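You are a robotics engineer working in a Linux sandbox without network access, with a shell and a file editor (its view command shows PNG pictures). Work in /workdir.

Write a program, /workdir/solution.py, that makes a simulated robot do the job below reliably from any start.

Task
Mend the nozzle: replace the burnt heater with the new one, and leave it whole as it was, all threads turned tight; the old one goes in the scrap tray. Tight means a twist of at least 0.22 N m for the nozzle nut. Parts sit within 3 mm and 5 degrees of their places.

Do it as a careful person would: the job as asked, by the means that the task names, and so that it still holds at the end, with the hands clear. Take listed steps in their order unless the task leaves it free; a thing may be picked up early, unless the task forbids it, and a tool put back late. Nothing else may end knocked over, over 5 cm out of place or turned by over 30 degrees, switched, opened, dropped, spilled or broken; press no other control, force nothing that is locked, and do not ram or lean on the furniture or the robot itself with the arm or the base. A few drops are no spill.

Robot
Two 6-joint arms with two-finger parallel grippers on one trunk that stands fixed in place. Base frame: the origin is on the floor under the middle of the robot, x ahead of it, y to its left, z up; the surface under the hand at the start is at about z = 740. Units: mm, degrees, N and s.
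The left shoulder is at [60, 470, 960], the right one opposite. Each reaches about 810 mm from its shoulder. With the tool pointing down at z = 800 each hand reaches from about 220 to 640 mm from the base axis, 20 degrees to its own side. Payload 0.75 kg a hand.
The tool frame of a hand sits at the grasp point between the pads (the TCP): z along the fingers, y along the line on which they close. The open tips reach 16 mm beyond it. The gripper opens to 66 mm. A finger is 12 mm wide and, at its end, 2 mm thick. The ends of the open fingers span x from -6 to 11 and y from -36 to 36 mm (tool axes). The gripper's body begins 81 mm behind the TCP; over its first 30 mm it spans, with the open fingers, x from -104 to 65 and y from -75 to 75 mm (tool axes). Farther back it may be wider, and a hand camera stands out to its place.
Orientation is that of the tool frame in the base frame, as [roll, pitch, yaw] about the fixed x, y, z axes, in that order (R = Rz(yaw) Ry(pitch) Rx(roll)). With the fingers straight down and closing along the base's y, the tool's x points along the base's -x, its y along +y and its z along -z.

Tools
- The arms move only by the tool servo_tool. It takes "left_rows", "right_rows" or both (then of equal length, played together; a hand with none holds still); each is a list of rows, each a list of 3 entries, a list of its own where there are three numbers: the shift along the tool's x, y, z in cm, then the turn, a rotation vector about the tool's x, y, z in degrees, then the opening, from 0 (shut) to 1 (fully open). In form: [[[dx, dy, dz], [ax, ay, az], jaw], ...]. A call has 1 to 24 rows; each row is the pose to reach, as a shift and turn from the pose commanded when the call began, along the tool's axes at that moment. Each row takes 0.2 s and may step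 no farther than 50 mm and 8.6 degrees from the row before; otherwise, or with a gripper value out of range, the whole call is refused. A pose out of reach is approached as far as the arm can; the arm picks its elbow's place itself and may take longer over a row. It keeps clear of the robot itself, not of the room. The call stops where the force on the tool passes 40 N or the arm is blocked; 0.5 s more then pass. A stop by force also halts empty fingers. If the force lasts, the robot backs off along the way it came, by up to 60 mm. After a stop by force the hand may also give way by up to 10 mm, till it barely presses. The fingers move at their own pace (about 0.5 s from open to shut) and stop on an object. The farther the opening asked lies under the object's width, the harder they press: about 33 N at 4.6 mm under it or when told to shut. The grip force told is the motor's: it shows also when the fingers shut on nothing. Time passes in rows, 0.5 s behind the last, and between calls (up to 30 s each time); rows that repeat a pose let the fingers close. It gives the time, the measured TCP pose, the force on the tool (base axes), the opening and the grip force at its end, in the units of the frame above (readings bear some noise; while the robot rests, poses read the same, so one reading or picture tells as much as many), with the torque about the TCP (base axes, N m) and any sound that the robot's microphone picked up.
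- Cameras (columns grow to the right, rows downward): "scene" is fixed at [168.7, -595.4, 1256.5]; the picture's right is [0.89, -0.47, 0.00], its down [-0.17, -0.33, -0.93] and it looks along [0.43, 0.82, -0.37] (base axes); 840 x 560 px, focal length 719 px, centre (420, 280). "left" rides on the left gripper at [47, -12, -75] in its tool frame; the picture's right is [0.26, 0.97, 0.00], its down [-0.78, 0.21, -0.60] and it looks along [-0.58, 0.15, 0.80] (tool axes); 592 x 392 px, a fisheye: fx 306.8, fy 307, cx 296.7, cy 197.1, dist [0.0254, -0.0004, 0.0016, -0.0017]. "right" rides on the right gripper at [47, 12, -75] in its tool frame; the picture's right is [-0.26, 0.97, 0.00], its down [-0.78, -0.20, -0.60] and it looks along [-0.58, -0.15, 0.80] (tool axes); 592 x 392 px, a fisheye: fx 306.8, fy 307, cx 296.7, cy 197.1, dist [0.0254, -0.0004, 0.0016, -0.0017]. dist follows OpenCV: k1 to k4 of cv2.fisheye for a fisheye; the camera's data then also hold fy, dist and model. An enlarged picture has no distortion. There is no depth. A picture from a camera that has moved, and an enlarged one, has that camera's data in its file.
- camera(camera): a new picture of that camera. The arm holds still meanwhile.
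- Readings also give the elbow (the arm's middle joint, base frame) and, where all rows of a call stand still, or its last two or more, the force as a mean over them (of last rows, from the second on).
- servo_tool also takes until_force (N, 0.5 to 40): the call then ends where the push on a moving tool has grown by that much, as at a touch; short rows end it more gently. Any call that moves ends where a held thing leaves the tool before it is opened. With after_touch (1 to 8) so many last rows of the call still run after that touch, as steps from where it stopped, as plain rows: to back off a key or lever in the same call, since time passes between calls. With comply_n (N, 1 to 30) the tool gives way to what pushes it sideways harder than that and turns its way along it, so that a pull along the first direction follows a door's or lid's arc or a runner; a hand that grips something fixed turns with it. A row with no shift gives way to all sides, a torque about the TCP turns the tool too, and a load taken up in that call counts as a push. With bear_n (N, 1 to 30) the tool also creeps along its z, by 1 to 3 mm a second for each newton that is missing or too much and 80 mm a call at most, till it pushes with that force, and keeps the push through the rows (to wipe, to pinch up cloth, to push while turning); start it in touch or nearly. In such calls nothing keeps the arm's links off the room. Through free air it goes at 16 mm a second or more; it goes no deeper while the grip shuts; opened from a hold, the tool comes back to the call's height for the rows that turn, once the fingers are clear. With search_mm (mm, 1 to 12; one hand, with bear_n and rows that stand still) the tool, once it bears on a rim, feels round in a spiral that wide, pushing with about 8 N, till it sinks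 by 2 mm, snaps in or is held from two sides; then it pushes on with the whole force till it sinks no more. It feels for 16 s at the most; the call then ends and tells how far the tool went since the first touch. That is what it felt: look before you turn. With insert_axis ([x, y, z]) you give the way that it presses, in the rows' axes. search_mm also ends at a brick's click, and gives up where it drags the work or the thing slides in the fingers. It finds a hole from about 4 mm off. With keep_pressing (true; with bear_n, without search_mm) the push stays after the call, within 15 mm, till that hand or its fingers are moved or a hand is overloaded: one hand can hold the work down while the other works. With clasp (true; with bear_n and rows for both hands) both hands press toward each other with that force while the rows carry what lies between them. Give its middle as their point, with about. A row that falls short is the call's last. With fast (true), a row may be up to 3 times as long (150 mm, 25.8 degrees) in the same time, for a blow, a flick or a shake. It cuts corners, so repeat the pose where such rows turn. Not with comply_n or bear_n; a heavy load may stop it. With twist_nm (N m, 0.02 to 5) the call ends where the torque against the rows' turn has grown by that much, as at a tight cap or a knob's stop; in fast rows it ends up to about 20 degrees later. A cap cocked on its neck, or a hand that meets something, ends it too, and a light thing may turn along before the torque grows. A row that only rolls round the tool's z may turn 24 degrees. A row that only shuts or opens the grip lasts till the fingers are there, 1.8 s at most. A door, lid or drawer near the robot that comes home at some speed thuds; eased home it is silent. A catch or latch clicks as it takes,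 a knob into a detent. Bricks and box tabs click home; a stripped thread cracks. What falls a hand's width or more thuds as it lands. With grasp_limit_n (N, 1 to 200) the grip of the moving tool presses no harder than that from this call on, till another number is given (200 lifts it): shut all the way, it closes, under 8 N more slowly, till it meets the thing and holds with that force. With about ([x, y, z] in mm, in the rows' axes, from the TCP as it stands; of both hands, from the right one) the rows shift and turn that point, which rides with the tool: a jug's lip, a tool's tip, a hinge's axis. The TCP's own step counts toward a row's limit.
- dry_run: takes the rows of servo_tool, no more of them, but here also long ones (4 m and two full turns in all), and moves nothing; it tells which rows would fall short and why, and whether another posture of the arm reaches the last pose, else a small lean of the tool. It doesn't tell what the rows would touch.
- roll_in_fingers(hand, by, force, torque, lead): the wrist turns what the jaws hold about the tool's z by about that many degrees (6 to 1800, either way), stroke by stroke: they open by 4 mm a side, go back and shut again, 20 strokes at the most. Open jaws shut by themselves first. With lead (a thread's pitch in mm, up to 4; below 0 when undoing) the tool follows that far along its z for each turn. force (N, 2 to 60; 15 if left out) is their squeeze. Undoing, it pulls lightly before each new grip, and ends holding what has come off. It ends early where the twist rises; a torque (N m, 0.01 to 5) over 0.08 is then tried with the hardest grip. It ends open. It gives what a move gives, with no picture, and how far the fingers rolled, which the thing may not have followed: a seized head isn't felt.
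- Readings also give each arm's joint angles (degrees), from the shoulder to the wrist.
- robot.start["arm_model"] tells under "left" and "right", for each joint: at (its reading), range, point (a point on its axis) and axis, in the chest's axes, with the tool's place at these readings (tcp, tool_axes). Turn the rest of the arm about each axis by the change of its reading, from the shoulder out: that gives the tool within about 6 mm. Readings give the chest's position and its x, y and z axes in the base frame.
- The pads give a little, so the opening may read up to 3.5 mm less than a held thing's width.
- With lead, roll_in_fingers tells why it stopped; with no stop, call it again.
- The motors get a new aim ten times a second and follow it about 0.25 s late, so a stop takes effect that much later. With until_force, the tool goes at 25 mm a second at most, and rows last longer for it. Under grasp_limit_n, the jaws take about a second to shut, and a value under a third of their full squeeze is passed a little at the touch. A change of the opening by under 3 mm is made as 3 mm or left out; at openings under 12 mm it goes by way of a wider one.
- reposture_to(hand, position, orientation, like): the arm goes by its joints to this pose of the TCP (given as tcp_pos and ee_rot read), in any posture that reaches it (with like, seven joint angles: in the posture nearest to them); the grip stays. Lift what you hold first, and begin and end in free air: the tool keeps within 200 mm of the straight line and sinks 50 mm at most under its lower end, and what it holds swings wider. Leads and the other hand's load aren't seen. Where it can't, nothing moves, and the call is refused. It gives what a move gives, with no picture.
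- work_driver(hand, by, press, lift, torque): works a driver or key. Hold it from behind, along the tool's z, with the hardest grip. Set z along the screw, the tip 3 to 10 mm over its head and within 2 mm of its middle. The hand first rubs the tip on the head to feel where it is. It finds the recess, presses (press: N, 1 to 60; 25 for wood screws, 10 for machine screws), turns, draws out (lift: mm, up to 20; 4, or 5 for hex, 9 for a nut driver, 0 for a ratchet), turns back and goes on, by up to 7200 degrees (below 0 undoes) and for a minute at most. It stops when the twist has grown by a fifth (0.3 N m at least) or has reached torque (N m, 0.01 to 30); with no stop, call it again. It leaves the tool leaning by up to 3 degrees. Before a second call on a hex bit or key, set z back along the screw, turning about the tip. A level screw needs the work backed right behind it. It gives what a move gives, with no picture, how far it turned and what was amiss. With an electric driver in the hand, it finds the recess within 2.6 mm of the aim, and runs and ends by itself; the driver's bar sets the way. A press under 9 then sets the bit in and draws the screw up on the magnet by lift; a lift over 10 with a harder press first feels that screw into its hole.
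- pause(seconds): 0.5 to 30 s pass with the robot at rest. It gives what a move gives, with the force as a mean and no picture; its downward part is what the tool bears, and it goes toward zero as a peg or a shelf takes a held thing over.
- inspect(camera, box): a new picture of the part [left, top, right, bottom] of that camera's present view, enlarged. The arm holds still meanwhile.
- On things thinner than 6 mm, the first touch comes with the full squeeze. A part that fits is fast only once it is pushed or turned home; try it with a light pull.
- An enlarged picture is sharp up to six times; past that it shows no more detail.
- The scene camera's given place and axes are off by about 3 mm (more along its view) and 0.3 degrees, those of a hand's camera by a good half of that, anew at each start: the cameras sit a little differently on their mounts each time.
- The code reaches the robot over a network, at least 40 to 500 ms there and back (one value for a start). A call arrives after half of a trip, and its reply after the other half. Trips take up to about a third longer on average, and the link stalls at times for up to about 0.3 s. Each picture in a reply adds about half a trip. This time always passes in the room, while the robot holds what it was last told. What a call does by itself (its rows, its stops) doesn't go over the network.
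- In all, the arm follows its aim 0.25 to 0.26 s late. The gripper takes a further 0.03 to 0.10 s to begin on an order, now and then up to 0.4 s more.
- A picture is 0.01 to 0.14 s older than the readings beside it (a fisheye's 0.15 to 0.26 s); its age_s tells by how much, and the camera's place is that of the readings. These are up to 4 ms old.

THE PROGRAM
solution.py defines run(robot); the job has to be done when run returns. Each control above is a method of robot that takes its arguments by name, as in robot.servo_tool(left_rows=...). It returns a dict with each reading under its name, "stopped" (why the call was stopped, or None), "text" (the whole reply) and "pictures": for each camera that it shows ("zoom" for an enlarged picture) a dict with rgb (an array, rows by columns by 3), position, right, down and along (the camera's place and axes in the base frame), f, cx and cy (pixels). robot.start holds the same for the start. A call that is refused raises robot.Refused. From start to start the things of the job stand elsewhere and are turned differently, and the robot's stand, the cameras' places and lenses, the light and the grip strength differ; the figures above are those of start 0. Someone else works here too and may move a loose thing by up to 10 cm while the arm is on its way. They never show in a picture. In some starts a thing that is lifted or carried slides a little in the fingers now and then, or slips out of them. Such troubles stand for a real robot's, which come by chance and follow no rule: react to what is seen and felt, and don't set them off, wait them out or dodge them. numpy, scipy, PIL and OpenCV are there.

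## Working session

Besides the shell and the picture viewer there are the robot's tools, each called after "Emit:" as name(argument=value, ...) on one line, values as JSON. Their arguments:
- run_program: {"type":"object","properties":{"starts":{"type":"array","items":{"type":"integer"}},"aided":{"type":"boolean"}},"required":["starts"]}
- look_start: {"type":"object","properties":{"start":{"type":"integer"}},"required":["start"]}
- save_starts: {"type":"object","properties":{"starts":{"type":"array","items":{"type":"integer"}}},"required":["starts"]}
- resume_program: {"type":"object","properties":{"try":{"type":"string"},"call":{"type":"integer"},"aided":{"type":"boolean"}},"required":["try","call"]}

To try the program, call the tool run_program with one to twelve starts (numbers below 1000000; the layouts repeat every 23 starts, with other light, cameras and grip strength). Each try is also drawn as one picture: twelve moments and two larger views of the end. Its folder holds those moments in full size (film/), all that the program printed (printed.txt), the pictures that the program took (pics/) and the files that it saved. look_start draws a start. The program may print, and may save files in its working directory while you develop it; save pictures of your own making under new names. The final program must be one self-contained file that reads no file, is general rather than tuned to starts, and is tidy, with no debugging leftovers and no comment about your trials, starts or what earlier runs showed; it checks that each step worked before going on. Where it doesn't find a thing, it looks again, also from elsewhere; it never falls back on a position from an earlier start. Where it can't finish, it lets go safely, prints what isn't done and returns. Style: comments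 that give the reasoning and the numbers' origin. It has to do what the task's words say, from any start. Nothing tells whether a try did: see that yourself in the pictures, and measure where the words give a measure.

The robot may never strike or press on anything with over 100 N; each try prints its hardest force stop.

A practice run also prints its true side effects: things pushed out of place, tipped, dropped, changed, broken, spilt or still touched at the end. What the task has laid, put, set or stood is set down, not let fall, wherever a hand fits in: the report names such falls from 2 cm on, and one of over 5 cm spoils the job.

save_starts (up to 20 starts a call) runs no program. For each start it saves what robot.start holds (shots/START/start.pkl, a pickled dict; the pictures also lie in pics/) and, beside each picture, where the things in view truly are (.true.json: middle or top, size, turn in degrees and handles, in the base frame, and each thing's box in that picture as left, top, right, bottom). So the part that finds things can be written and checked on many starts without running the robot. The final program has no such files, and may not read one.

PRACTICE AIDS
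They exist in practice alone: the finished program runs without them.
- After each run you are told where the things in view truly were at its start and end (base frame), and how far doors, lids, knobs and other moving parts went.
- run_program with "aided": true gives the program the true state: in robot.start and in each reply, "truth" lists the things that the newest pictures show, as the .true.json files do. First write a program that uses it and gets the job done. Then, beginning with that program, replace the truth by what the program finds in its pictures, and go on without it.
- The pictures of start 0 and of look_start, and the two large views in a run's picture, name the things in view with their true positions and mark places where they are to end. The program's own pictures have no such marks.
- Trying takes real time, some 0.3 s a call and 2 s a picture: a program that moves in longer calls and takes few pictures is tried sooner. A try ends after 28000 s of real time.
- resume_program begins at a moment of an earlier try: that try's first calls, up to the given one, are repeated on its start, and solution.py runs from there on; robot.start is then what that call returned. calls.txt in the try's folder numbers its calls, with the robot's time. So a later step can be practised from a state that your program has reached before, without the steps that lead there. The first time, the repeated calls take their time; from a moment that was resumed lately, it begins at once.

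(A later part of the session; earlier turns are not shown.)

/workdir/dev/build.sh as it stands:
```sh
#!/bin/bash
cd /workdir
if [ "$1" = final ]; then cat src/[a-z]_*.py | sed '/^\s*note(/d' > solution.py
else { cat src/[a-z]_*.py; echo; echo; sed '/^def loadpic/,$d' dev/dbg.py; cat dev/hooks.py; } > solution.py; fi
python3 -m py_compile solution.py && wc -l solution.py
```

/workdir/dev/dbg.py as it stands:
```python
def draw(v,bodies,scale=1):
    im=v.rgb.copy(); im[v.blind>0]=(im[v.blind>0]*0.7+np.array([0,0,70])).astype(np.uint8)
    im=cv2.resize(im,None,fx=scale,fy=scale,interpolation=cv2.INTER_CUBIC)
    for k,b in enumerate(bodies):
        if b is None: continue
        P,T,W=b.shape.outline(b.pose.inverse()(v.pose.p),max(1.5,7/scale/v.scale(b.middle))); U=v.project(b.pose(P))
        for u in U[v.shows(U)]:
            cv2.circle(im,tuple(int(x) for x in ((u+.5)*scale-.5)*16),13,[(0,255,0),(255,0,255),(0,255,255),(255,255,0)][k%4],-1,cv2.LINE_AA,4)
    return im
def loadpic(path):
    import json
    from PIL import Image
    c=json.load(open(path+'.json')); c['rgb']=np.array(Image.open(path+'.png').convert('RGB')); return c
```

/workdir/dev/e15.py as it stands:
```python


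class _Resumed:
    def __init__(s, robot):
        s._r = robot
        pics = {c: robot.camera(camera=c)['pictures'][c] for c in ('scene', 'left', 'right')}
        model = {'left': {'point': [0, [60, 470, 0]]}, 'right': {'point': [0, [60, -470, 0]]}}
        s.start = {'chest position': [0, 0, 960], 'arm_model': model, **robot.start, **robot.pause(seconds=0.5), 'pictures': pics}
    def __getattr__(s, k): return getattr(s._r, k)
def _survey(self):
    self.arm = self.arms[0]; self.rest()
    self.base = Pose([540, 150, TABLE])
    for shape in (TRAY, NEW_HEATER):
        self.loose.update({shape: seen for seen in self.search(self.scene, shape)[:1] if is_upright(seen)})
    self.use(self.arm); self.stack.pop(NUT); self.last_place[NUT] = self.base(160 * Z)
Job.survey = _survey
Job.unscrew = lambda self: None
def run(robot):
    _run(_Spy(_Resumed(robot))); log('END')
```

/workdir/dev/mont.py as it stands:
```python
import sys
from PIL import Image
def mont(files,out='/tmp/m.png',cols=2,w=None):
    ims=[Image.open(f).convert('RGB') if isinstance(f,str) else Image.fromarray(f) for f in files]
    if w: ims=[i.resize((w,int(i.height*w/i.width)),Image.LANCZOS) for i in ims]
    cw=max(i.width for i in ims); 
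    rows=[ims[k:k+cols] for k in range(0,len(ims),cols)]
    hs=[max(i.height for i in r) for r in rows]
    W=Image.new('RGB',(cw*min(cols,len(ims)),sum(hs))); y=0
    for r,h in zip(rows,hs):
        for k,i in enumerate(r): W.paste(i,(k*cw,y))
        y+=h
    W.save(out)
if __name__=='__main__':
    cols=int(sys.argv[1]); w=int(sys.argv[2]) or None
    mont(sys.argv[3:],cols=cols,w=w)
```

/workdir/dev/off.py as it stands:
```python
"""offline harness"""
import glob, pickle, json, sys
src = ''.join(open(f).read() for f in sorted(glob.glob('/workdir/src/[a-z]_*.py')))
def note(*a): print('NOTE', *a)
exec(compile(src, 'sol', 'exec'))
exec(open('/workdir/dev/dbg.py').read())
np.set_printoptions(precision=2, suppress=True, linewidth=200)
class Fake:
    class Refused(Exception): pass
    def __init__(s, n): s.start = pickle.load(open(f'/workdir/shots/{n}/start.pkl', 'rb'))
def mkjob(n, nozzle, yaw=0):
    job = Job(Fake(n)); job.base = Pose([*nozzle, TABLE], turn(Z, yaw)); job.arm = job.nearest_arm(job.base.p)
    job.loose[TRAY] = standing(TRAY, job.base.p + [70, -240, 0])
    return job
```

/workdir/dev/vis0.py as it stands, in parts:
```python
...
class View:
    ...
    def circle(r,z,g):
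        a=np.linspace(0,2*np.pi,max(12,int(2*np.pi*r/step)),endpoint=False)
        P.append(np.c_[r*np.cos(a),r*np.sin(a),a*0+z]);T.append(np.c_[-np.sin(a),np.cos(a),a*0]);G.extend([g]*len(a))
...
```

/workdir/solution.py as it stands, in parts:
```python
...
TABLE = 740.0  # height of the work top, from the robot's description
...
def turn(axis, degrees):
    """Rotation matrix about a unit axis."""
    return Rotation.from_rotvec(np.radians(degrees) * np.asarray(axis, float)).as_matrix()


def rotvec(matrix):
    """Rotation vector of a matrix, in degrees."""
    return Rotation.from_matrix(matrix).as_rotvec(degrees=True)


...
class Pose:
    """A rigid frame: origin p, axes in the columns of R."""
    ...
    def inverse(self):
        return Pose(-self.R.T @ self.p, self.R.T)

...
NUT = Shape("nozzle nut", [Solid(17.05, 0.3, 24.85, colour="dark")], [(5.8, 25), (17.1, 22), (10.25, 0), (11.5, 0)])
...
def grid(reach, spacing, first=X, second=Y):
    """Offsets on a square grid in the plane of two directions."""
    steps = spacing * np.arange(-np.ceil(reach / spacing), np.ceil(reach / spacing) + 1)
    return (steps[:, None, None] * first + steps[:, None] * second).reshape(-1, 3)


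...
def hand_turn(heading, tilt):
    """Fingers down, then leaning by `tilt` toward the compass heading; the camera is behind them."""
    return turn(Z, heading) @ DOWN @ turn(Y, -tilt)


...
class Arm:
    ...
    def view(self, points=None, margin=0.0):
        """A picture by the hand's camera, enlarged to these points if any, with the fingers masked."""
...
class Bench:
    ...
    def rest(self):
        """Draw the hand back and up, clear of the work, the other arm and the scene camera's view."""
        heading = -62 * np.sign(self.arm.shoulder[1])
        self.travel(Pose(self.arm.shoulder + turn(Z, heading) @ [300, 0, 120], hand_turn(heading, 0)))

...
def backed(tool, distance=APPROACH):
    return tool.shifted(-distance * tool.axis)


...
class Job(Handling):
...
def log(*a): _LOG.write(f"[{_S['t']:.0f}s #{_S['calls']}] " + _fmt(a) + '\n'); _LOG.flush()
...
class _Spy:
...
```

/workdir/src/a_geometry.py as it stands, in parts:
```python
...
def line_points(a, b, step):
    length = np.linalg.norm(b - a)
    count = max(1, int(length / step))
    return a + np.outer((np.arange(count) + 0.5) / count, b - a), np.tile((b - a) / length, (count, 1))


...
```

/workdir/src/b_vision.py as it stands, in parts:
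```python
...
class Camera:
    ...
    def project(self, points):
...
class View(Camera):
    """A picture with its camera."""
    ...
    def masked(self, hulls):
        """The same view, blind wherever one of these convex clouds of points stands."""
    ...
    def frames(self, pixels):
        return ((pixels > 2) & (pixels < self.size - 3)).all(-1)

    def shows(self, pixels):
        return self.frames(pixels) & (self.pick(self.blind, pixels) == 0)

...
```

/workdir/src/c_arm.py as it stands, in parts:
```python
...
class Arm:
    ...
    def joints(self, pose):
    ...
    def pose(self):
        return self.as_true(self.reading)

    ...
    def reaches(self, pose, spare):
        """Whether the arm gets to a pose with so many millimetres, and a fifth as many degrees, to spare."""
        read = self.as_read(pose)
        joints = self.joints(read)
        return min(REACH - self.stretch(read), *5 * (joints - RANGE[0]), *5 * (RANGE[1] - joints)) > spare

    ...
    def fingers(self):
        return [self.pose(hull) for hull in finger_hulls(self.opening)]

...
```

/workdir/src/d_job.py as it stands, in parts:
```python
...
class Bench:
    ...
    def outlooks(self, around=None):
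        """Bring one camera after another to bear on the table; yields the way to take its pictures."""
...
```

View /tmp/m.png

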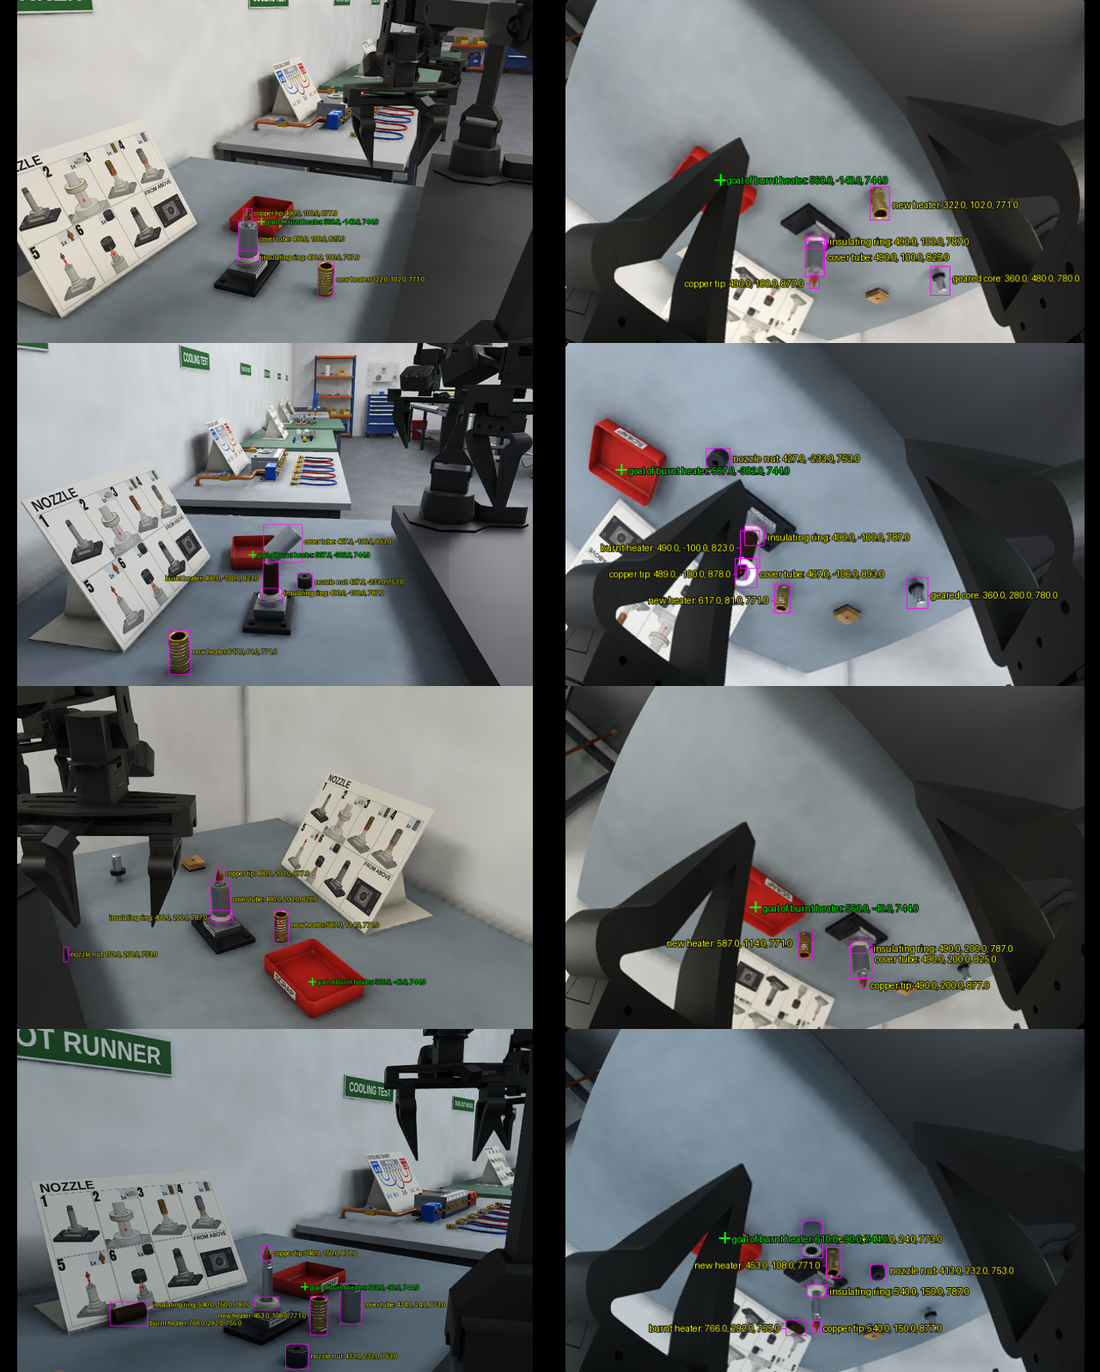

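```bash
cd /workdir; grep -n "STOPPED.*force on\|TROUBLE" runs/030_start251/log.txt | cut -c1-260; echo; grep -B22 -A3 -m1 "TROUBLE the fingers closed to 37" runs/030_start251/log.txt | cut -c1-200
```

```text
28:[98s #31] NOTE TROUBLE the fingers closed to 37 mm, not on the nut
75:[244s #85] NOTE TROUBLE injected
169:[497s #181] STOPPED stopped in row 1 (left hand): the force on the tool passed its limit at 48 N (the readings are from after the stop); the commanded pose is now the measured one ['left_ft_force: [1.2, -1.5, 0.6]', 'left_mean force: [-6.55, 9.21, 18.43]',
170:[497s #181] NOTE TROUBLE the fingers closed to 40 mm and missed the nozzle nut
288:[831s #305] NOTE TROUBLE injected
321:[923s #336] NOTE TROUBLE the fingers are 27 mm apart and don't hold the burnt heater
340:[976s #353] NOTE TROUBLE injected

[15s #9] fit f003 sight<examine scrap tray 0.45 [555.3  -31.55 734.13] axis [0.65 0.03] share 1.00
[15s #11] fit f004 sight<search new heater 0.66 [582.73 159.61 735.69] axis [-0.53 -0.43] share 1.00
[15s #12] fit f005 sight<examine new heater 0.69 [583.78 157.83 734.36] axis [ 0.17 -0.94] share 1.00
[15s #13] fit f006 sight<search new heater 0.18 [578.29 172.44 755.13] axis [15.88 55.05] share 0.52
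[15s #14] fit f007 sight<search new heater 0.17 [ 393.11 -448.02  755.14] axis [47.05 32.7 ] share 0.44
[15s #15] fit f008 sight<search new heater 0.20 [ 226.72 -449.27  755.14] axis [42.02 38.95] share 0.54
[49s #16]   follow stand_off<view_nozzle 16 at [422.2 244.1 955.1] miss [ 0.59 -0.1  -0.1 ] way [ 1  1  1 -1 -1  0] lag [ 0.14 -0.04 -0.08 -0.12 -0.13  0.11]
[49s #17] fit f009 sight<calibrate nozzle 0.74 [501.06 206.12 733.58] axis [-2.21 -2.86] share 1.00
[49s #18] fit f010 sight<calibrate nozzle 0.74 [500.85 205.67 733.62] axis [-2.1  -2.94] share 1.00
[49s #18]   corrected by [-10.7    3.06   6.85] [-3.61  0.19  1.13] error [-10.7    3.06   6.85] [-3.61  0.19  1.13]
[49s #18]   corrected by [10.68 -3.14  0.  ] [0. 0. 0.] error [0.   0.   6.85] [-3.61  0.19  1.13]
[64s #19]   follow nut_height<unscrew 13 at [494.7  195.9  927.65] miss [-0.73 -0.63 -0.65] way [-1  1  1  1 -1 -1] lag [-0.13 -0.27 -0.02 -0.06  0.03 -0.11]
[64s #20] fit f011 sight<calibrate nozzle 0.73 [495.01 198.21 739.35] axis [-0.5  -0.26] share 1.00
[64s #20]   corrected by [ 1.16 -1.16  0.66] [-0.49  0.29 -0.6 ] error [ 1.16 -1.16  7.51] [-4.1   0.5   0.54]
[64s #21] fit f012 find_on_post<nut_height nozzle nut 0.71 [493.82 195.61 858.96] axis [ 0.08 -0.06] share 1.00
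[64s #21] NOTE on post nozzle nut 118.96
[76s #22]   follow settle<round_nut 8 at [494.57 196.   888.81] miss [-0.56 -0.63 -0.84] way [-1  1  1  1 -1 -1] lag [-0.16 -0.29  0.06  0.06 -0.13 -0.43]
[76s #23] fit f013 sight<calibrate nozzle 0.75 [493.83 195.26 740.05] axis [0.09 0.16] share 1.00
[76s #23]   corrected by [-0.32 -0.09 -0.05] [0.18 0.01 0.41] error [ 0.84 -1.26  7.46] [-3.92  0.49  0.95]
[90s #26]   follow settle<grip_nut 4 at [493.34 196.19 882.56] miss [ 0.58 -0.15 -0.6 ] way [ 1  1  1 -1 -1  1] lag [ 0.09  0.06 -0.61 -0.03  0.38  0.19]
[91s #27] NOTE grip [ -0.01   0.63 140.86] 37.40 [0. 0. 0.]
[98s #31]   follow round_nut<__exit__ 5 at [493.14 196.49 926.26] miss [ 0.9  -0.3   0.74] way [-1 -1 -1  0  1 -1] lag [-0.16 -2.44 -1.17  0.15  0.44 -0.24]
[98s #31] NOTE TROUBLE the fingers closed to 37 mm, not on the nut
[100s #32]   follow travel<nut_height 1 at [493.44 196.79 926.76] miss [ 0.81 -0.71  0.24] way [-1  1 -1  1  1 -1] lag [-0.18 -0.18 -1.08  0.1   0.35 -0.43]
[100s #33] fit f014 sight<calibrate nozzle 0.75 [493.85 196.14 740.08] axis [-0.12 -0.13] share 1.00
[100s #33]   corrected by [ 0.22  0.19 -0.08] [-0.17  0.03 -0.39] error [ 1.06 -1.06  7.38] [-4.09  0.53  0.57]
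```

```bash
cd /workdir; for n in 245 246 250; do echo == $n; grep -B5 -A2 "STOPPED.*force on" runs/030_start$n/log.txt | cut -c1-230; done
```

```text
== 245
[2077s #706] fit f465 examine<confirm nozzle nut 0.45 [441.5  125.1  748.67] axis [53.26 -0.02] share 1.00
[2083s #707]   follow take<take 6 at [431.97 147.22 807.83] miss [ 0.73 -0.79  0.07] way [-1  1  1  1 -1 -1] lag [-0.32 -0.13  0.06  1.22 -0.5  -1.21]
[2083s #708] fit f466 sight<examine nozzle nut 0.48 [461.85 131.86 764.29] axis [-46.     0.31] share 1.00
[2083s #708] fit f467 examine<confirm nozzle nut 0.41 [432.53 133.42 757.65] axis [47.14  0.42] share 1.00
[2095s #709]   follow settle<take 19 at [448.07 140.52 775.63] miss [ -7.67   1.59 -17.75] way [-1  1  1  1  1 -1] lag [ 0.22  1.68  0.13 -0.89 -0.41  0.03]
[2098s #710] STOPPED stopped in row 15 (left hand): the force on the tool passed its limit at 45 N (the readings are from after the stop); the commanded pose is now the measured one ['left_ft_force: [-10.8, 7.9, 10.4]', 'left_open
[2098s #710] NOTE TROUBLE the left arm did not get there (stopped in row 15 (left hand): the force on the tool passed its limit at 45 N (the readings are from after the stop); the commanded pose is now the measured one)
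[2109s #713]   follow stand_off<chart 36 at [ 331.87  235.12 1041.73] miss [ 0.19 -0.17 -1.73] way [ 1 -1 -1 -1  1  1] lag [ 0.11 -1.84 -0.9  -0.07  0.46  0.14]
== 246
[261s #108]   follow settle<round_nut 7 at [490.77 198.98 894.47] miss [-0.57 -0.71 -0.48] way [ 1  1  1 -1 -1  1] lag [ 0.18 -0.53  0.45 -0.4  -0.57  0.27]
[261s #109] fit f022 sight<calibrate nozzle 0.79 [489.88 199.12 739.84] axis [-0.2   0.05] share 1.00
[261s #109]   corrected by [-0.24 -0.29  0.15] [-0.07  0.19 -0.13] error [ 0.8  -0.12  3.92] [1.65 0.71 5.04]
[274s #112]   follow settle<grip_nut 4 at [489.81 197.87 887.22] miss [-0.35  0.74  0.77] way [-1  1  1  1 -1  1] lag [-0.   -0.26 -0.28  0.09  0.32  0.26]
[276s #113] NOTE grip [  1.02  -0.87 146.82] 32.80 [ 0.91 -0.45  0.  ]
[278s #114] STOPPED stopped in row 6 (left hand): the force on the tool passed its limit at 40 N (the readings are from after the stop); the commanded pose is now the measured one ['left_ft_force: [1.2, 5.8, 7.6]', 'left_opening: 
[278s #114] NOTE stroke 0 [  5.44  26.77 144.52] 0.00 0.13
[283s #117]   follow settle<grip_nut 3 at [507.25 235.12 892.52] miss [  7.79 -38.38  -4.1 ] way [-1 -1  1  1  1 -1] lag [-3.49 -1.92 -0.37 -2.45 -1.33  0.79]
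== 250
[2570s #984] NOTE bring burnt heater left tilt 70.00 from [541.62  97.48 763.6 ] [0.99 0.02 0.16] to [341.12 156.67 755.15] [0. 1. 0.]
[2587s #987]   follow take<take 50 at [496.81 111.04 834.65] miss [ 0.36 -0.45  1.35] way [ 1  1  1  1 -1 -1] lag [ 0.   -0.4   0.09  0.59 -0.17 -0.81]
[2587s #988] fit f560 sight<examine burnt heater 0.68 [570.99  97.02 759.18] axis [-57.29   0.24] share 1.00
[2592s #989]   follow take<take 5 at [513.91 106.74 814.25] miss [0.65 1.16 1.84] way [ 1  1 -1 -1  1  1] lag [ 0.33 -0.46 -0.89 -0.44  0.29  0.41]
[2592s #990] fit f561 sight<examine burnt heater 0.73 [561.    97.04 758.34] axis [-57.3    0.17] share 1.00
[2597s #991] STOPPED stopped in row 12 (left hand): the force on the tool passed its limit at 42 N (the readings are from after the stop); the commanded pose is now the measured one ['left_ft_force: [-4.7, 3.4, 6.4]', 'left_openin
[2597s #991] NOTE TROUBLE the left arm did not get there (stopped in row 12 (left hand): the force on the tool passed its limit at 42 N (the readings are from after the stop); the commanded pose is now the measured one)
[2611s #995]   follow rest<use 49 at [ 201.23  206.37 1080.65] miss [ 0.88 -1.02 -0.55] way [-1 -1  1 -1  1 -1] lag [-0.38 -1.39 -0.05  0.05  0.14 -0.6 ]
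```

```bash
cd /workdir; grep "NOTE bring\|INJECT\|TROUBLE" runs/030_start250/log.txt | cut -c1-150 | sed -n 5,22p; sed -n 155,170p runs/030_start251/log.txt | cut -c1-150; grep "NOTE bring" runs/030_start245/log.txt | head -14 | cut -c1-150; python3 dev/mont.py 4 380 runs/030_start250/f560.jpg runs/030_start250/f561.jpg runs/030_start245/f464.jpg runs/030_start245/f466.jpg $(ls runs/030_start251/f*.jpg | awk -v n=$(sed -n 1,169p runs/030_start251/log.txt | grep -o 'fit f[0-9]*' | tail -1 | cut -c6- | sed 's/^0*//') 'NR==n-1||NR==n-3') runs/030_start246/f021.jpg runs/030_start246/f022.jpg
```

```text
[783s #281] NOTE bring cover tube left tilt 15.00 from [540.79 148.26 825.5 ] [0. 0. 1.] to [341.12 181.67 773.5 ] [0. 0. 1.]
[811s #290] NOTE INJECT drop cover tube [ -8.8    4.5  158.62]
[814s #292] NOTE TROUBLE injected
[1274s #448] NOTE bring cover tube left tilt 90.00 from [268.44 278.64 755.28] [-0.87 -0.49 -0.03] to [366.12 156.67 759.1 ] [-0. -1.  0.]
[1390s #489] NOTE bring cover tube right tilt 42.00 from [370.13 154.86 758.14] [-0. -1.  0.] to [435.79  19.48 773.5 ] [0. 0. 1.]
[1482s #518] NOTE bring burnt heater left tilt 15.00 from [540.79 148.26 823.  ] [0. 0. 1.] to [341.12 156.67 771.  ] [0. 0. 1.]
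[1516s #529] NOTE INJECT drop burnt heater [ -2.99  15.84 157.5 ]
[1519s #531] NOTE TROUBLE injected
[1614s #572] NOTE TROUBLE the burnt heater is out of reach
[1699s #609] NOTE TROUBLE the burnt heater is out of reach
[1854s #679] NOTE TROUBLE the burnt heater is out of reach
[1950s #716] NOTE TROUBLE the burnt heater is out of reach
[2030s #753] NOTE TROUBLE the burnt heater is out of reach
[2188s #821] NOTE TROUBLE the burnt heater is out of reach
[2271s #856] NOTE TROUBLE the burnt heater is out of reach
[2392s #909] NOTE TROUBLE the burnt heater is out of reach
[2490s #947] NOTE TROUBLE the burnt heater is out of reach
[2570s #984] NOTE bring burnt heater left tilt 70.00 from [541.62  97.48 763.6 ] [0.99 0.02 0.16] to [341.12 156.67 755.15] [0. 1. 0.]
[459s #168] NOTE bring nozzle nut left tilt 42.00 from [371.85 223.94 758.07] [-0.02  1.   -0.  ] to [391.94 325.89 752.5 ] [0. 0. 1.]
[469s #170]   follow take<take 38 at [371.03 290.28 814.86] miss [-0.07 -0.46  0.04] way [ 1  1  1 -1 -1  1] lag [ 0.18  0.04  0.04 -0.18  0.09  0.35]
[469s #171] fit f047 sight<examine nozzle nut 0.50 [345.81 202.01 754.84] axis [ 2.22 57.25] share 1.00
[469s #171] fit f048 examine<confirm nozzle nut 0.34 [346.81 227.56 755.03] axis [ -1.67 -57.26] share 1.00
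[477s #172]   follow take<take 4 at [349.36 263.26 795.76] miss [-0.93 -0.72  0.73] way [-1  1  1 -1 -1  1] lag [-0.09 -0.23  0.27 -0.14 -0.03  0.28]
[477s #173] fit f049 sight<examine nozzle nut 0.55 [349.86 203.1  748.31] axis [-5.73 54.75] share 1.00
[477s #173] fit f050 examine<confirm nozzle nut 0.35 [347.56 227.47 755.74] axis [ -1.56 -56.37] share 1.00
[488s #174]   follow settle<take 21 at [349.69 224.93 762.26] miss [-0.28 -2.86 -1.22] way [-1  1 -1  1 -1 -1] lag [-0.78  0.03 -0.78  0.39 -0.69 -0.6
[489s #175]   follow settle<take 1 at [349.39 224.93 762.36] miss [ 0.23 -2.66 -0.1 ] way [-1  0  1 -1 -1  1] lag [-0.57  0.09  0.02 -0.04 -0.28 -0.08
[490s #176]   follow settle<take 1 at [349.29 225.03 762.36] miss [ 0.14 -2.67  0.  ] way [-1  0  1 -1 -1  1] lag [-0.59  0.09  0.19 -0.86 -0.39  0.52
[492s #177]   follow settle<take 1 at [349.19 225.13 762.36] miss [ 0.14 -2.69  0.  ] way [-1  0  1 -1 -1  1] lag [-0.56  0.12  0.13 -0.56 -0.3   0.25
[493s #178]   follow settle<take 1 at [349.19 225.13 762.36] miss [ 0.   -2.69  0.  ] way [-1  0  1 -1 -1  1] lag [-0.62  0.11  0.03  0.23 -0.38 -0.56
[495s #179]   follow settle<take 1 at [349.29 225.23 762.36] miss [-0.01 -2.83  0.  ] way [-1  0  1 -1 -1  1] lag [-0.6   0.11  0.2  -0.81 -0.35  0.55
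[496s #180]   follow settle<take 1 at [349.19 225.23 762.36] miss [ 0.08 -2.76  0.  ] way [-1  0  1 -1 -1  1] lag [-0.61  0.1   0.21 -0.91 -0.4   0.56
[497s #181] STOPPED stopped in row 1 (left hand): the force on the tool passed its limit at 48 N (the readings are from after the stop); the commanded
[497s #181] NOTE TROUBLE the fingers closed to 40 mm and missed the nozzle nut
[238s #83] NOTE bring nozzle nut left tilt 15.00 from [490.83  97.6  877.74] [0. 0. 1.] to [377.31 195.65 752.5 ] [0. 0. 1.]
[429s #153] NOTE bring nozzle nut left tilt 132.00 from [420.8  112.6  747.97] [-0.01  0.01 -1.  ] to [427.31 245.65 757.05] [0.87 0.5  0.  ]
[554s #195] NOTE bring nozzle nut left tilt 132.00 from [421.42 110.13 744.19] [ 0.06 -0.12 -0.99] to [427.31 245.65 757.05] [0.87 0.5  0.  ]
[716s #250] NOTE bring nozzle nut right tilt 132.00 from [420.42 113.15 748.81] [-0.    0.02 -1.  ] to [ 385.83 -170.72  757.05] [-0.5   0.87  0.  ]
[1026s #344] NOTE bring nozzle nut left tilt 132.00 from [420.09 112.08 749.08] [-0.02 -0.01 -1.  ] to [427.31 245.65 757.05] [0.87 0.5  0.  ]
[1185s #398] NOTE bring nozzle nut left tilt 132.00 from [421.83 110.47 744.83] [ 0.07 -0.11 -0.99] to [427.31 245.65 757.05] [0.87 0.5  0.  ]
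[1450s #486] NOTE bring nozzle nut left tilt 140.00 from [420.21 111.62 747.87] [-0.03 -0.04 -1.  ] to [427.31 245.65 757.05] [0.87 0.5  0.  ]
[1662s #561] NOTE bring nozzle nut left tilt 132.00 from [420.24 112.76 748.54] [-0.01  0.01 -1.  ] to [427.31 245.65 757.05] [0.87 0.5  0.  ]
[1906s #644] NOTE bring nozzle nut left tilt 140.00 from [420.34 111.19 748.22] [-0.04 -0.04 -1.  ] to [427.31 245.65 757.05] [0.87 0.5  0.  ]
[2066s #703] NOTE bring nozzle nut left tilt 90.00 from [454.95 152.91 767.91] [-0.98 -0.   -0.2 ] to [352.31 195.65 757.05] [0.87 0.5  0.  ]
[2146s #730] NOTE bring nozzle nut left tilt 90.00 from [451.81 131.92 756.84] [-0.8   0.01 -0.6 ] to [352.31 195.65 757.05] [0.87 0.5  0.  ]
[2312s #786] NOTE bring nozzle nut left tilt 132.00 from [421.78 111.02 744.82] [ 0.07 -0.06 -1.  ] to [377.31 270.65 757.05] [0.5  0.87 0.  ]
[2474s #841] NOTE bring nozzle nut left tilt 132.00 from [420.19 112.56 748.32] [-0.    0.02 -1.  ] to [427.31 245.65 757.05] [0.87 0.5  0.  ]
[2599s #882] NOTE bring cover tube left tilt 15.00 from [490.83  97.6  825.5 ] [0. 0. 1.] to [352.31 195.65 773.5 ] [0. 0. 1.]
```

View /tmp/m.png

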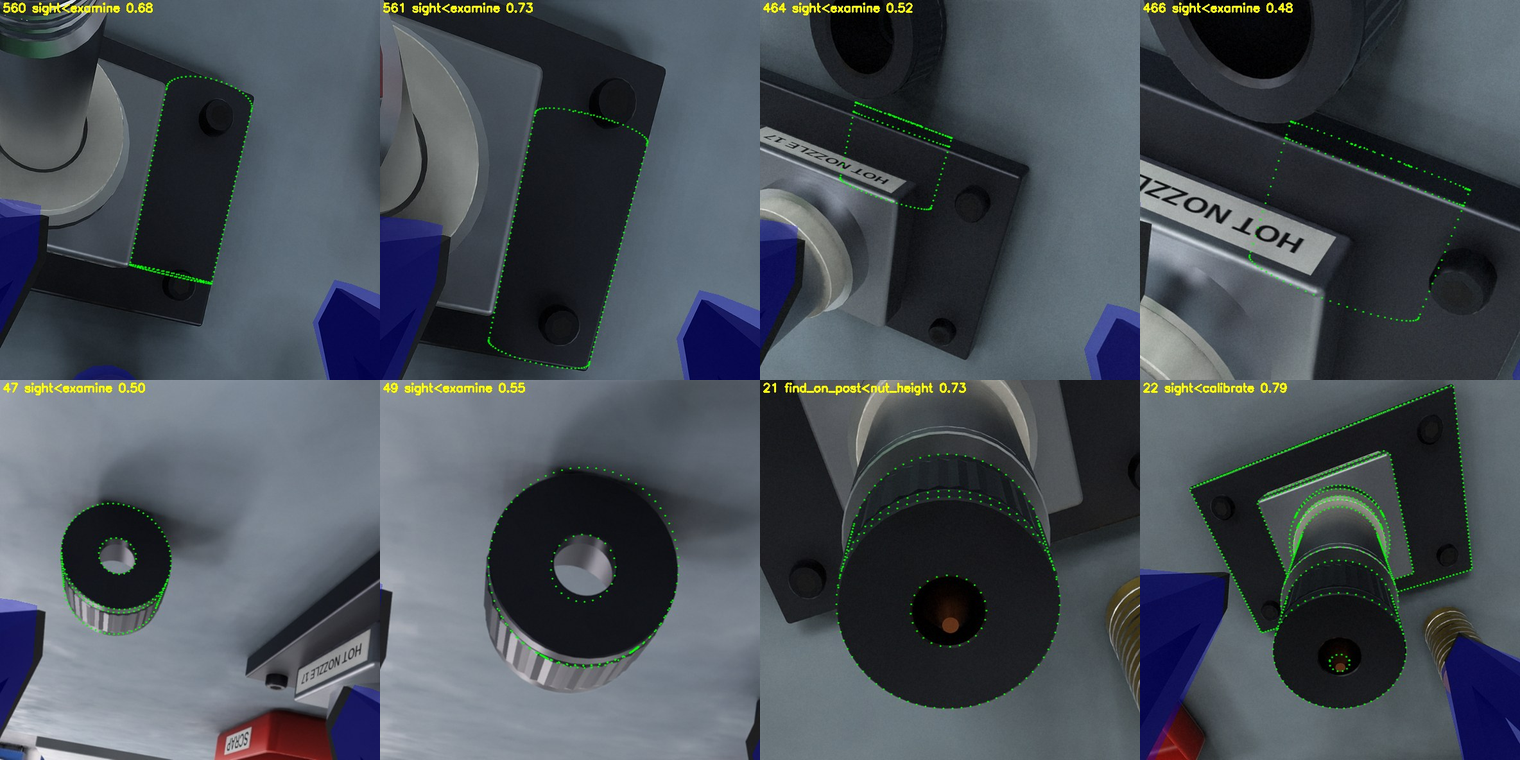

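```bash
cd /workdir; grep "find_askew" runs/030_start24[478]/log.txt | cut -c1-160; ls runs/030_start249/pics/*_left.png | tail -9 | tr '\n' ' '; f=$(grep find_askew runs/030_start247/log.txt | grep -o 'f[0-9][0-9][0-9]' | head -1); g=$(grep find_askew runs/030_start248/log.txt | grep -o 'f[0-9][0-9][0-9]' | head -1); python3 dev/mont.py 3 520 runs/030_start247/$f.jpg runs/030_start248/$g.jpg $(ls runs/030_start249/pics/*_scene.png | tail -1) $(ls runs/030_start249/pics/*_left.png | tail -7 | head -3)
```

```text
runs/030_start244/log.txt:[702s #276] fit f213 find_askew<locate nozzle nut 0.25 [481.47  92.09 882.39] axis [-39.56   7.08] share 1.00
runs/030_start247/log.txt:[1162s #457] fit f247 find_askew<locate cover tube 0.29 [ 485.41 -115.35  882.07] axis [-33.06  44.07] share 0.59
runs/030_start248/log.txt:[731s #304] fit f200 find_askew<locate cover tube 0.51 [487.37 209.36 892.72] axis [-24.63 -50.68] share 0.65
runs/030_start248/log.txt:[1211s #506] fit f361 find_askew<locate cover tube 0.53 [479.58 214.44 898.39] axis [-20.84 -52.88] share 0.62
runs/030_start249/pics/107_left.png runs/030_start249/pics/133_left.png runs/030_start249/pics/148_left.png runs/030_start249/pics/160_left.png runs/030_start249/pics/185_left.png runs/030_start249/pics/198_left.png runs/030_start249/pics/206_left.png runs/030_start249/pics/242_left.png runs/030_start249/pics/246_left.png 
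```

View /tmp/m.png

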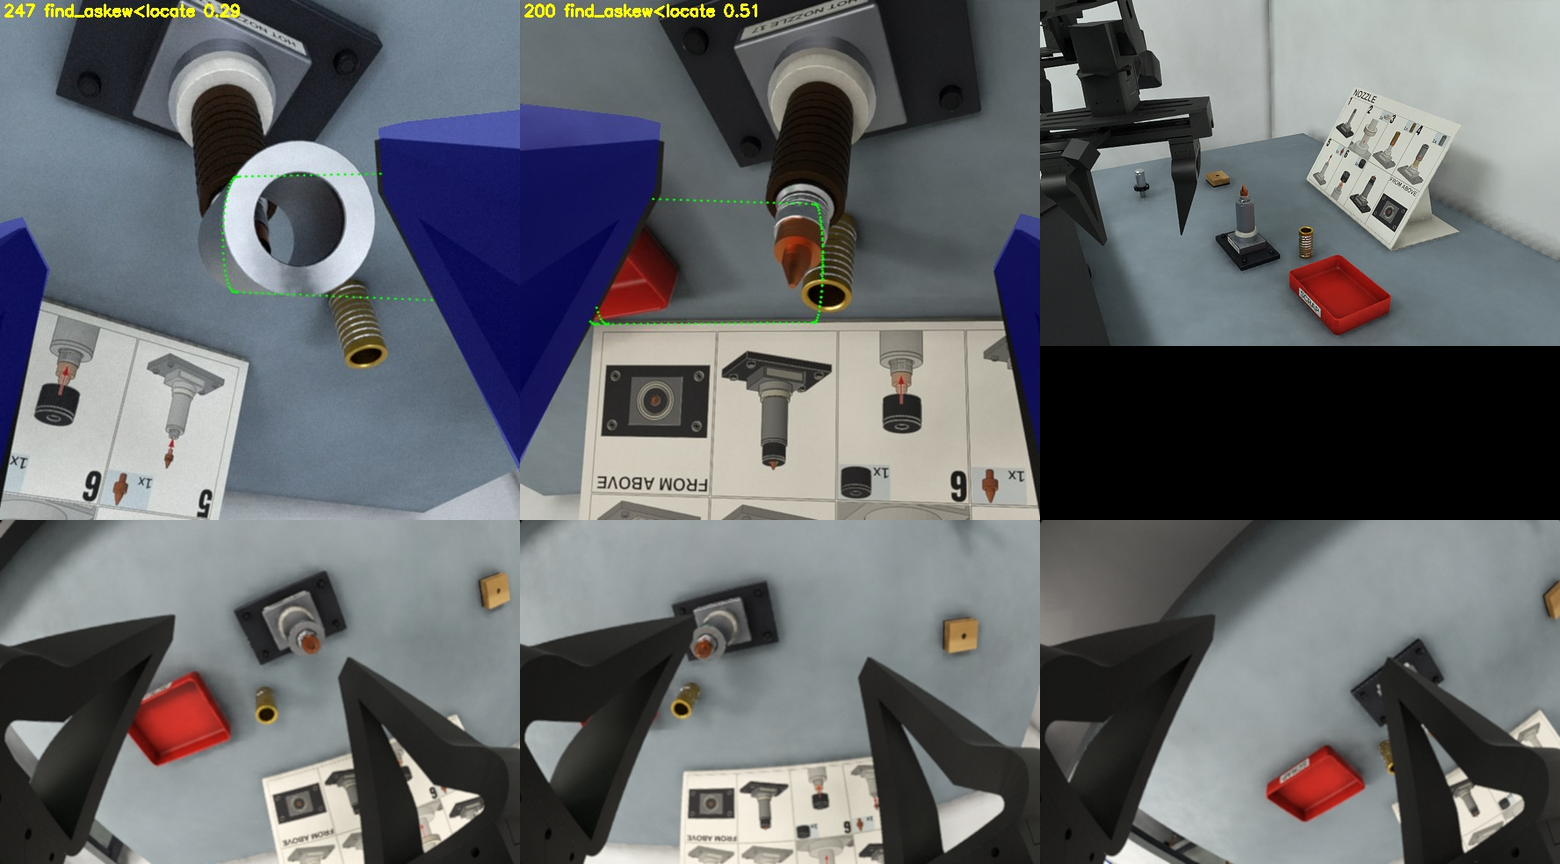

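```bash
cd /workdir; cat > /tmp/t11.py <<'EOF'
exec(open('/workdir/dev/off.py').read())
sys.path.insert(0,'/workdir/dev'); from mont import mont
ims=[]
for p in sorted(glob.glob('/workdir/runs/030_start249/pics/*_[lr]*.png')):
    if int(p.split('/')[-1][:3])<100: continue
    v=View(loadpic(p[:-4])); u=v.project(np.array([169,268,753.]))
    if v.frames(u) and (np.array([169,268,753.])-v.pose.p)@v.pose.axis>0:
        im=v.rgb.copy(); cv2.circle(im,tuple(int(x) for x in u),28,(0,255,0),1)
        d=line_points(np.array([183,-300,740.]),np.array([183,600,740.]),20)[0]
        for q in v.project(d): cv2.circle(im,tuple(int(x) for x in q),1,(255,0,0),1)
        ims.append(im); print(p[-14:],v.pose.p,u)
mont(ims[:6],cols=3,w=500)
EOF
python3 /tmp/t11.py
```

```text
Traceback (most recent call last):
  File "/tmp/t11.py", line 12, in <module>
    mont(ims[:6],cols=3,w=500)
    ~~~~^^^^^^^^^^^^^^^^^^^^^^
  File "/workdir/dev/mont.py", line 6, in mont
    cw=max(i.width for i in ims);
ValueError: max() iterable argument is empty
```

View /tmp/m.png

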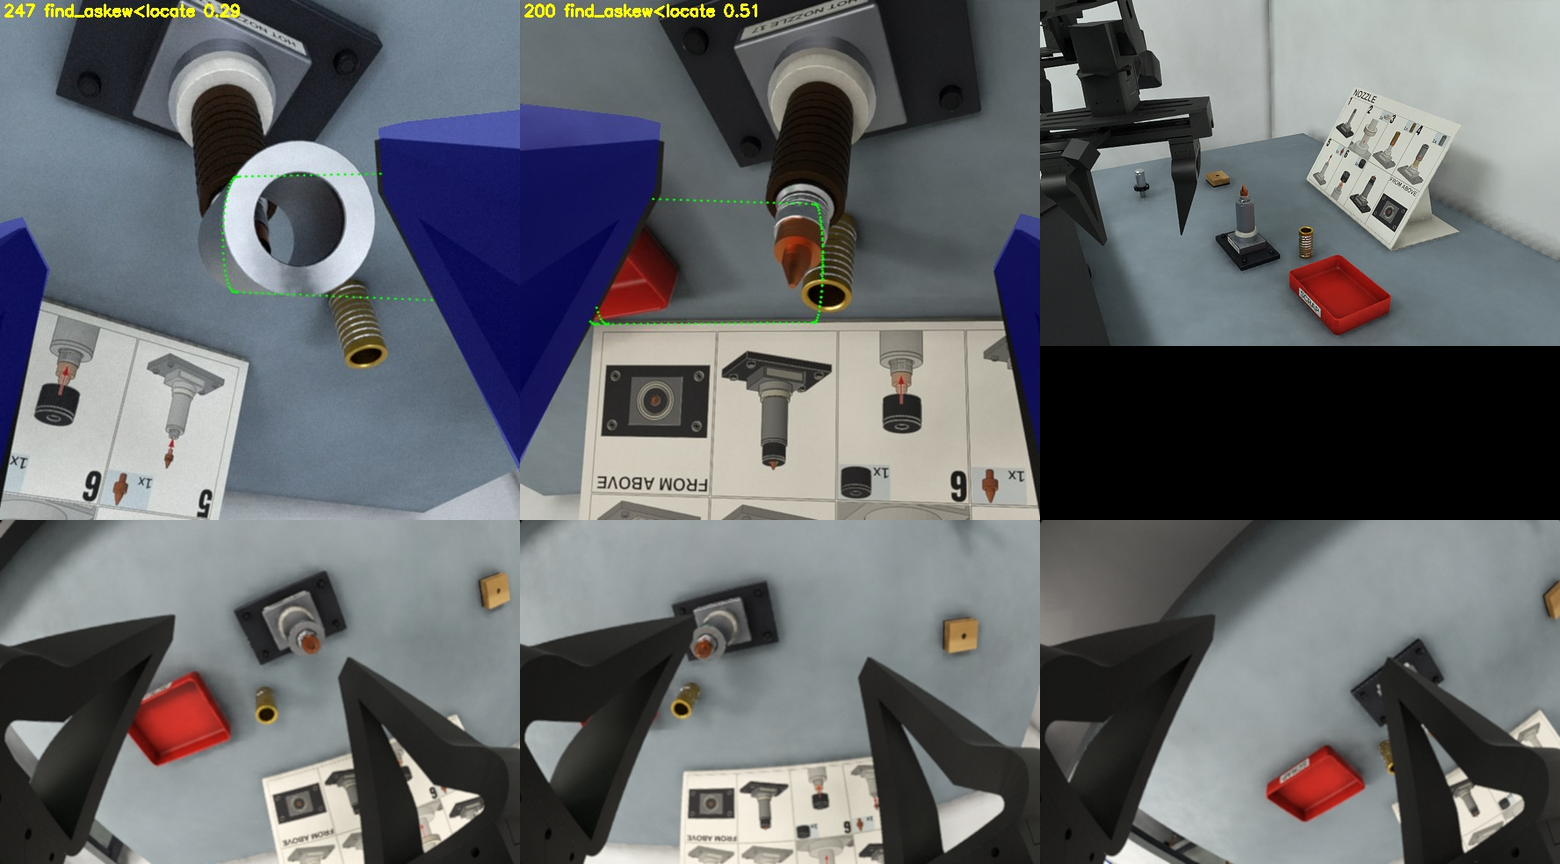

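```bash
cd /workdir; cat > /tmp/t12.py <<'EOF'
exec(open('/workdir/dev/off.py').read())
from PIL import Image
def cover(job, around):
    xs,ys=np.meshgrid(np.arange(140,860,10),np.arange(-750,760,10),indexing='ij')
    pts=np.stack([xs,ys,0*xs+755],-1).reshape(-1,3).astype(float); n=np.zeros(len(pts))
    pic=job.robot.start['pictures']
    def travel(goal): job.arm.reading=goal; assert job.arm.reaches(goal,-25) or print('unreach',goal.p,job.arm.joints(goal)) is None
    job.travel=travel
    for look in job.outlooks(around):
        if look==job.scene: continue
        arm=job.arm; v=View(pic[arm.side]); v.pose=arm.pose@arm.lens.pose; v=v.masked(arm.fingers())
        ok=np.ones(len(pts),bool)
        for d in ((20,0,0),(-20,0,0),(0,20,0),(0,-20,0)): ok&=v.shows(v.project(pts+d))
        ok&=(np.linalg.norm(pts-v.pose.p,axis=1)<2.2*v.focal[0])&((pts-v.pose.p)@v.pose.axis>0)
        n+=ok
    return n.reshape(xs.shape)
if __name__=='__main__':
  for nz in ((490,200),):
    job=mkjob(0,nz,0)
    for a in job.arms: a.calibrated=True
    n=cover(job, job.base.p+0.)
    print('y from +750 (left) to -750; rows x')
    for i in range(0,n.shape[0],3): print('%3d'%(140+10*i),''.join('.123456789'[min(9,int(k))] for k in n[i,::-2]))
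EOF
python3 /tmp/t12.py
```

```text
unreach [ 447.6   167.11 1040.  ] [-38.    51.53  21.65  -0.   116.82  -0.  ]
y from +750 (left) to -750; rows x
140 ...............................111111...111111.............................1
170 .............................1111111..1222112...........................1111
200 ............................111111..1222223111.......................1111111
230 111.......................111111121122223321111...................1111111111
260 1111111.................1111112222232233322111111............111111111111111
290 1111111111111.........111112222223445442343221...111111111111111111111111111
320 1111111111111111111122333333333455544444455322121111111111111111111111111111
350 2222111111111122223333333333335556666444344434443321111111111111111111111111
380 333333322222222333333333333346666666644434554444444221111.11111111111......1
410 44443333333333333333323344545555555444444443333333333222112222111111........
440 44444433355555555545444455444444444444444444444333333221112222111111.....111
470 4333333344566666666666666555544444535455444444444333322112222211111121111111
500 3333344445666666665776666555445565455344444554443333332223334333333333221111
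530 3333334445666666566676665666655566455444433334444444433344443333333333321111
560 3333323335777766667767655555554444554333333344444444333344433333333333331111
590 2222223344676666556767744455555433443222232333333333333344333333333333332111
620 2222223444566655555667554445555533444332234443333322333443333333333333332211
650 2222222435545555555575554444555444344433434444432223332323333332333333333221
680 1222222344445555555465555444555444444455443444433233323222233322222233333222
710 1122121344444555554556555544554444444555544443333343312222222322222222223222
740 1111.13344444444444456544444544444455655554323333443222222222222222222222211
770 ....112444444443333454544444544444555664444323334332222222222221122222222211
800 ...11223444443333333444344454444555555554333332333223222222222211112222221..
830 ...122333344333333334444333454455555555443333333222232222222222211111221....
```

```bash
cd /workdir; sed -n '1,/__getattr__/p' dev/e15.py > dev/res.py; cat > dev/e17.py <<'EOF'
def _run(robot):
    job = Job(robot); arm = job.arm = job.arms[0]; job.base = Pose([490, 200, TABLE]); job.stack.pop(NUT)
    job.rest(); nut = np.array([169, 268, 753.])
    for k, (place, yaw, tilt) in enumerate((((330, 270, 960), -170, 0), ((330, 200, 900), 100, 0), ((330, 330, 860), -150, 10))):
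        job.travel(Pose(place, hand_turn(yaw, tilt))); print('at', arm.pose.p, arm.joints(arm.reading))
        arm.view(); arm.view(nut + grid(40, 40), 10)
    for tilt in (15, 30, 45):
        for yaw in (180, 0):
            R = hand_turn(180, tilt) @ turn(Z, 180 - yaw)
            goal = Pose([169, 268, 762], R); start = backed(goal, 100)
            print(tilt, yaw, 'joints', arm.joints(goal))
            rows = [[((arm.command.inverse() @ backed(goal, d)).p / 10).tolist(), rotvec((arm.command.inverse() @ goal).R).tolist(), 0.8] for d in (140, 100, 60, 40, 20, 10, 0)]
            try: print('  ', robot.dry_run(left_rows=rows)['text'][:520])
            except robot.Refused as e: print('  refused', e)
    job.rest()
def run(robot):
    _run(_Spy(_Resumed(robot))); log('END')
EOF
dev/build.sh; cat dev/res.py dev/e17.py >> solution.py
```

```text
1929 solution.py
```

Emit:
resume_program(try="030_start249", call=100, aided=true)

```text
start 249: the program ran to its end; ended at 310 s after 30 calls; force stops 0; side effects: none; picture: runs/031_start249/film.png
truly, at the start (base frame, mm): insulating ring middle [490.0, 200.0, 787.0], turned -90.0 degrees; new heater middle [587.0, 114.0, 771.0], turned 99.0 degrees; cover tube middle [490.0, 200.0, 825.0], turned -90.0 degrees; copper tip middle [490.0, 200.0, 877.0], turned -90.0 degrees; nozzle nut middle [490.0, 200.0, 872.0], turned -90.0 degrees; scrap top [560.0, -40.0, 744.0], turned -90.0 degrees; scrap tray middle [560.0, -40.0, 757.0], turned -90.0 degrees
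truly, at the end (base frame, mm): insulating ring middle [490.0, 200.0, 787.0], turned -90.0 degrees; new heater middle [587.0, 114.0, 771.0], turned 99.0 degrees; cover tube middle [490.0, 200.0, 825.0], turned -90.0 degrees; copper tip middle [490.0, 200.0, 877.0], turned -92.0 degrees; nozzle nut middle [169.0, 268.0, 753.0], turned -28.0 degrees; scrap top [560.0, -40.0, 744.0], turned -90.0 degrees
at [329.1 269.7 959.9] [-36.74   9.93  99.81   0.08  70.19 133.23]
at [329.7 199.4 900.1] [ -45.13   22.65   95.62    0.     61.73 -145.23]
at [331.1 331.  860.2] [-22.11  18.08 112.07  -9.31  56.25 133.4 ]
15 180 joints [-51.53  27.45 129.56 -21.09  34.27 147.12]
   left hand would fall short: row 3, 4, 5, 6, 7 (row 3: the arm would meet the robot's body; short by 5.0 mm and 0.0 degrees; no clear posture reaches the last pose from here)
15 0 joints [-51.53  27.45 129.56 -21.09  34.27 -32.88]
   left hand would fall short: row 3, 4, 5, 6, 7 (row 3: the arm would meet the robot's body; short by 28.0 mm and 0.0 degrees; no clear posture reaches the last pose from here)
30 180 joints [-44.07  34.65 122.45 -27.5   48.85 158.94]
   left hand would fall short: row 5, 6, 7 (row 5: the arm would meet the robot's body; short by 20.0 mm and 0.0 degrees; no clear posture reaches the last pose from here)
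30 0 joints [-44.07  34.65 122.45 -27.5   48.85 -21.06]
   left hand would fall short: row 4, 5, 6, 7 (row 4: the arm would meet the robot's body; short by 8.0 mm and 0.0 degrees; no clear posture reaches the last pose from here)
45 180 joints [-38.93  43.45 114.76 -29.88  63.1  164.84]
   left hand would fall short: row 5, 6, 7 (row 5: the arm would meet the robot's body; short by 12.0 mm and 0.0 degrees; no clear posture reaches the last pose from here)
45 0 joints [-38.93  43.45 114.76 -29.88  63.1  -15.16]
   left hand would fall short: row 5, 6, 7 (row 5: the arm would meet the robot's body; short by 18.0 mm and 0.0 degrees; no clear posture reaches the last pose from here)
```

```bash
cd /workdir; python3 dev/mont.py 3 500 $(ls runs/031_start249/pics/*.png | tail -6)
```

```text
(no output)
```

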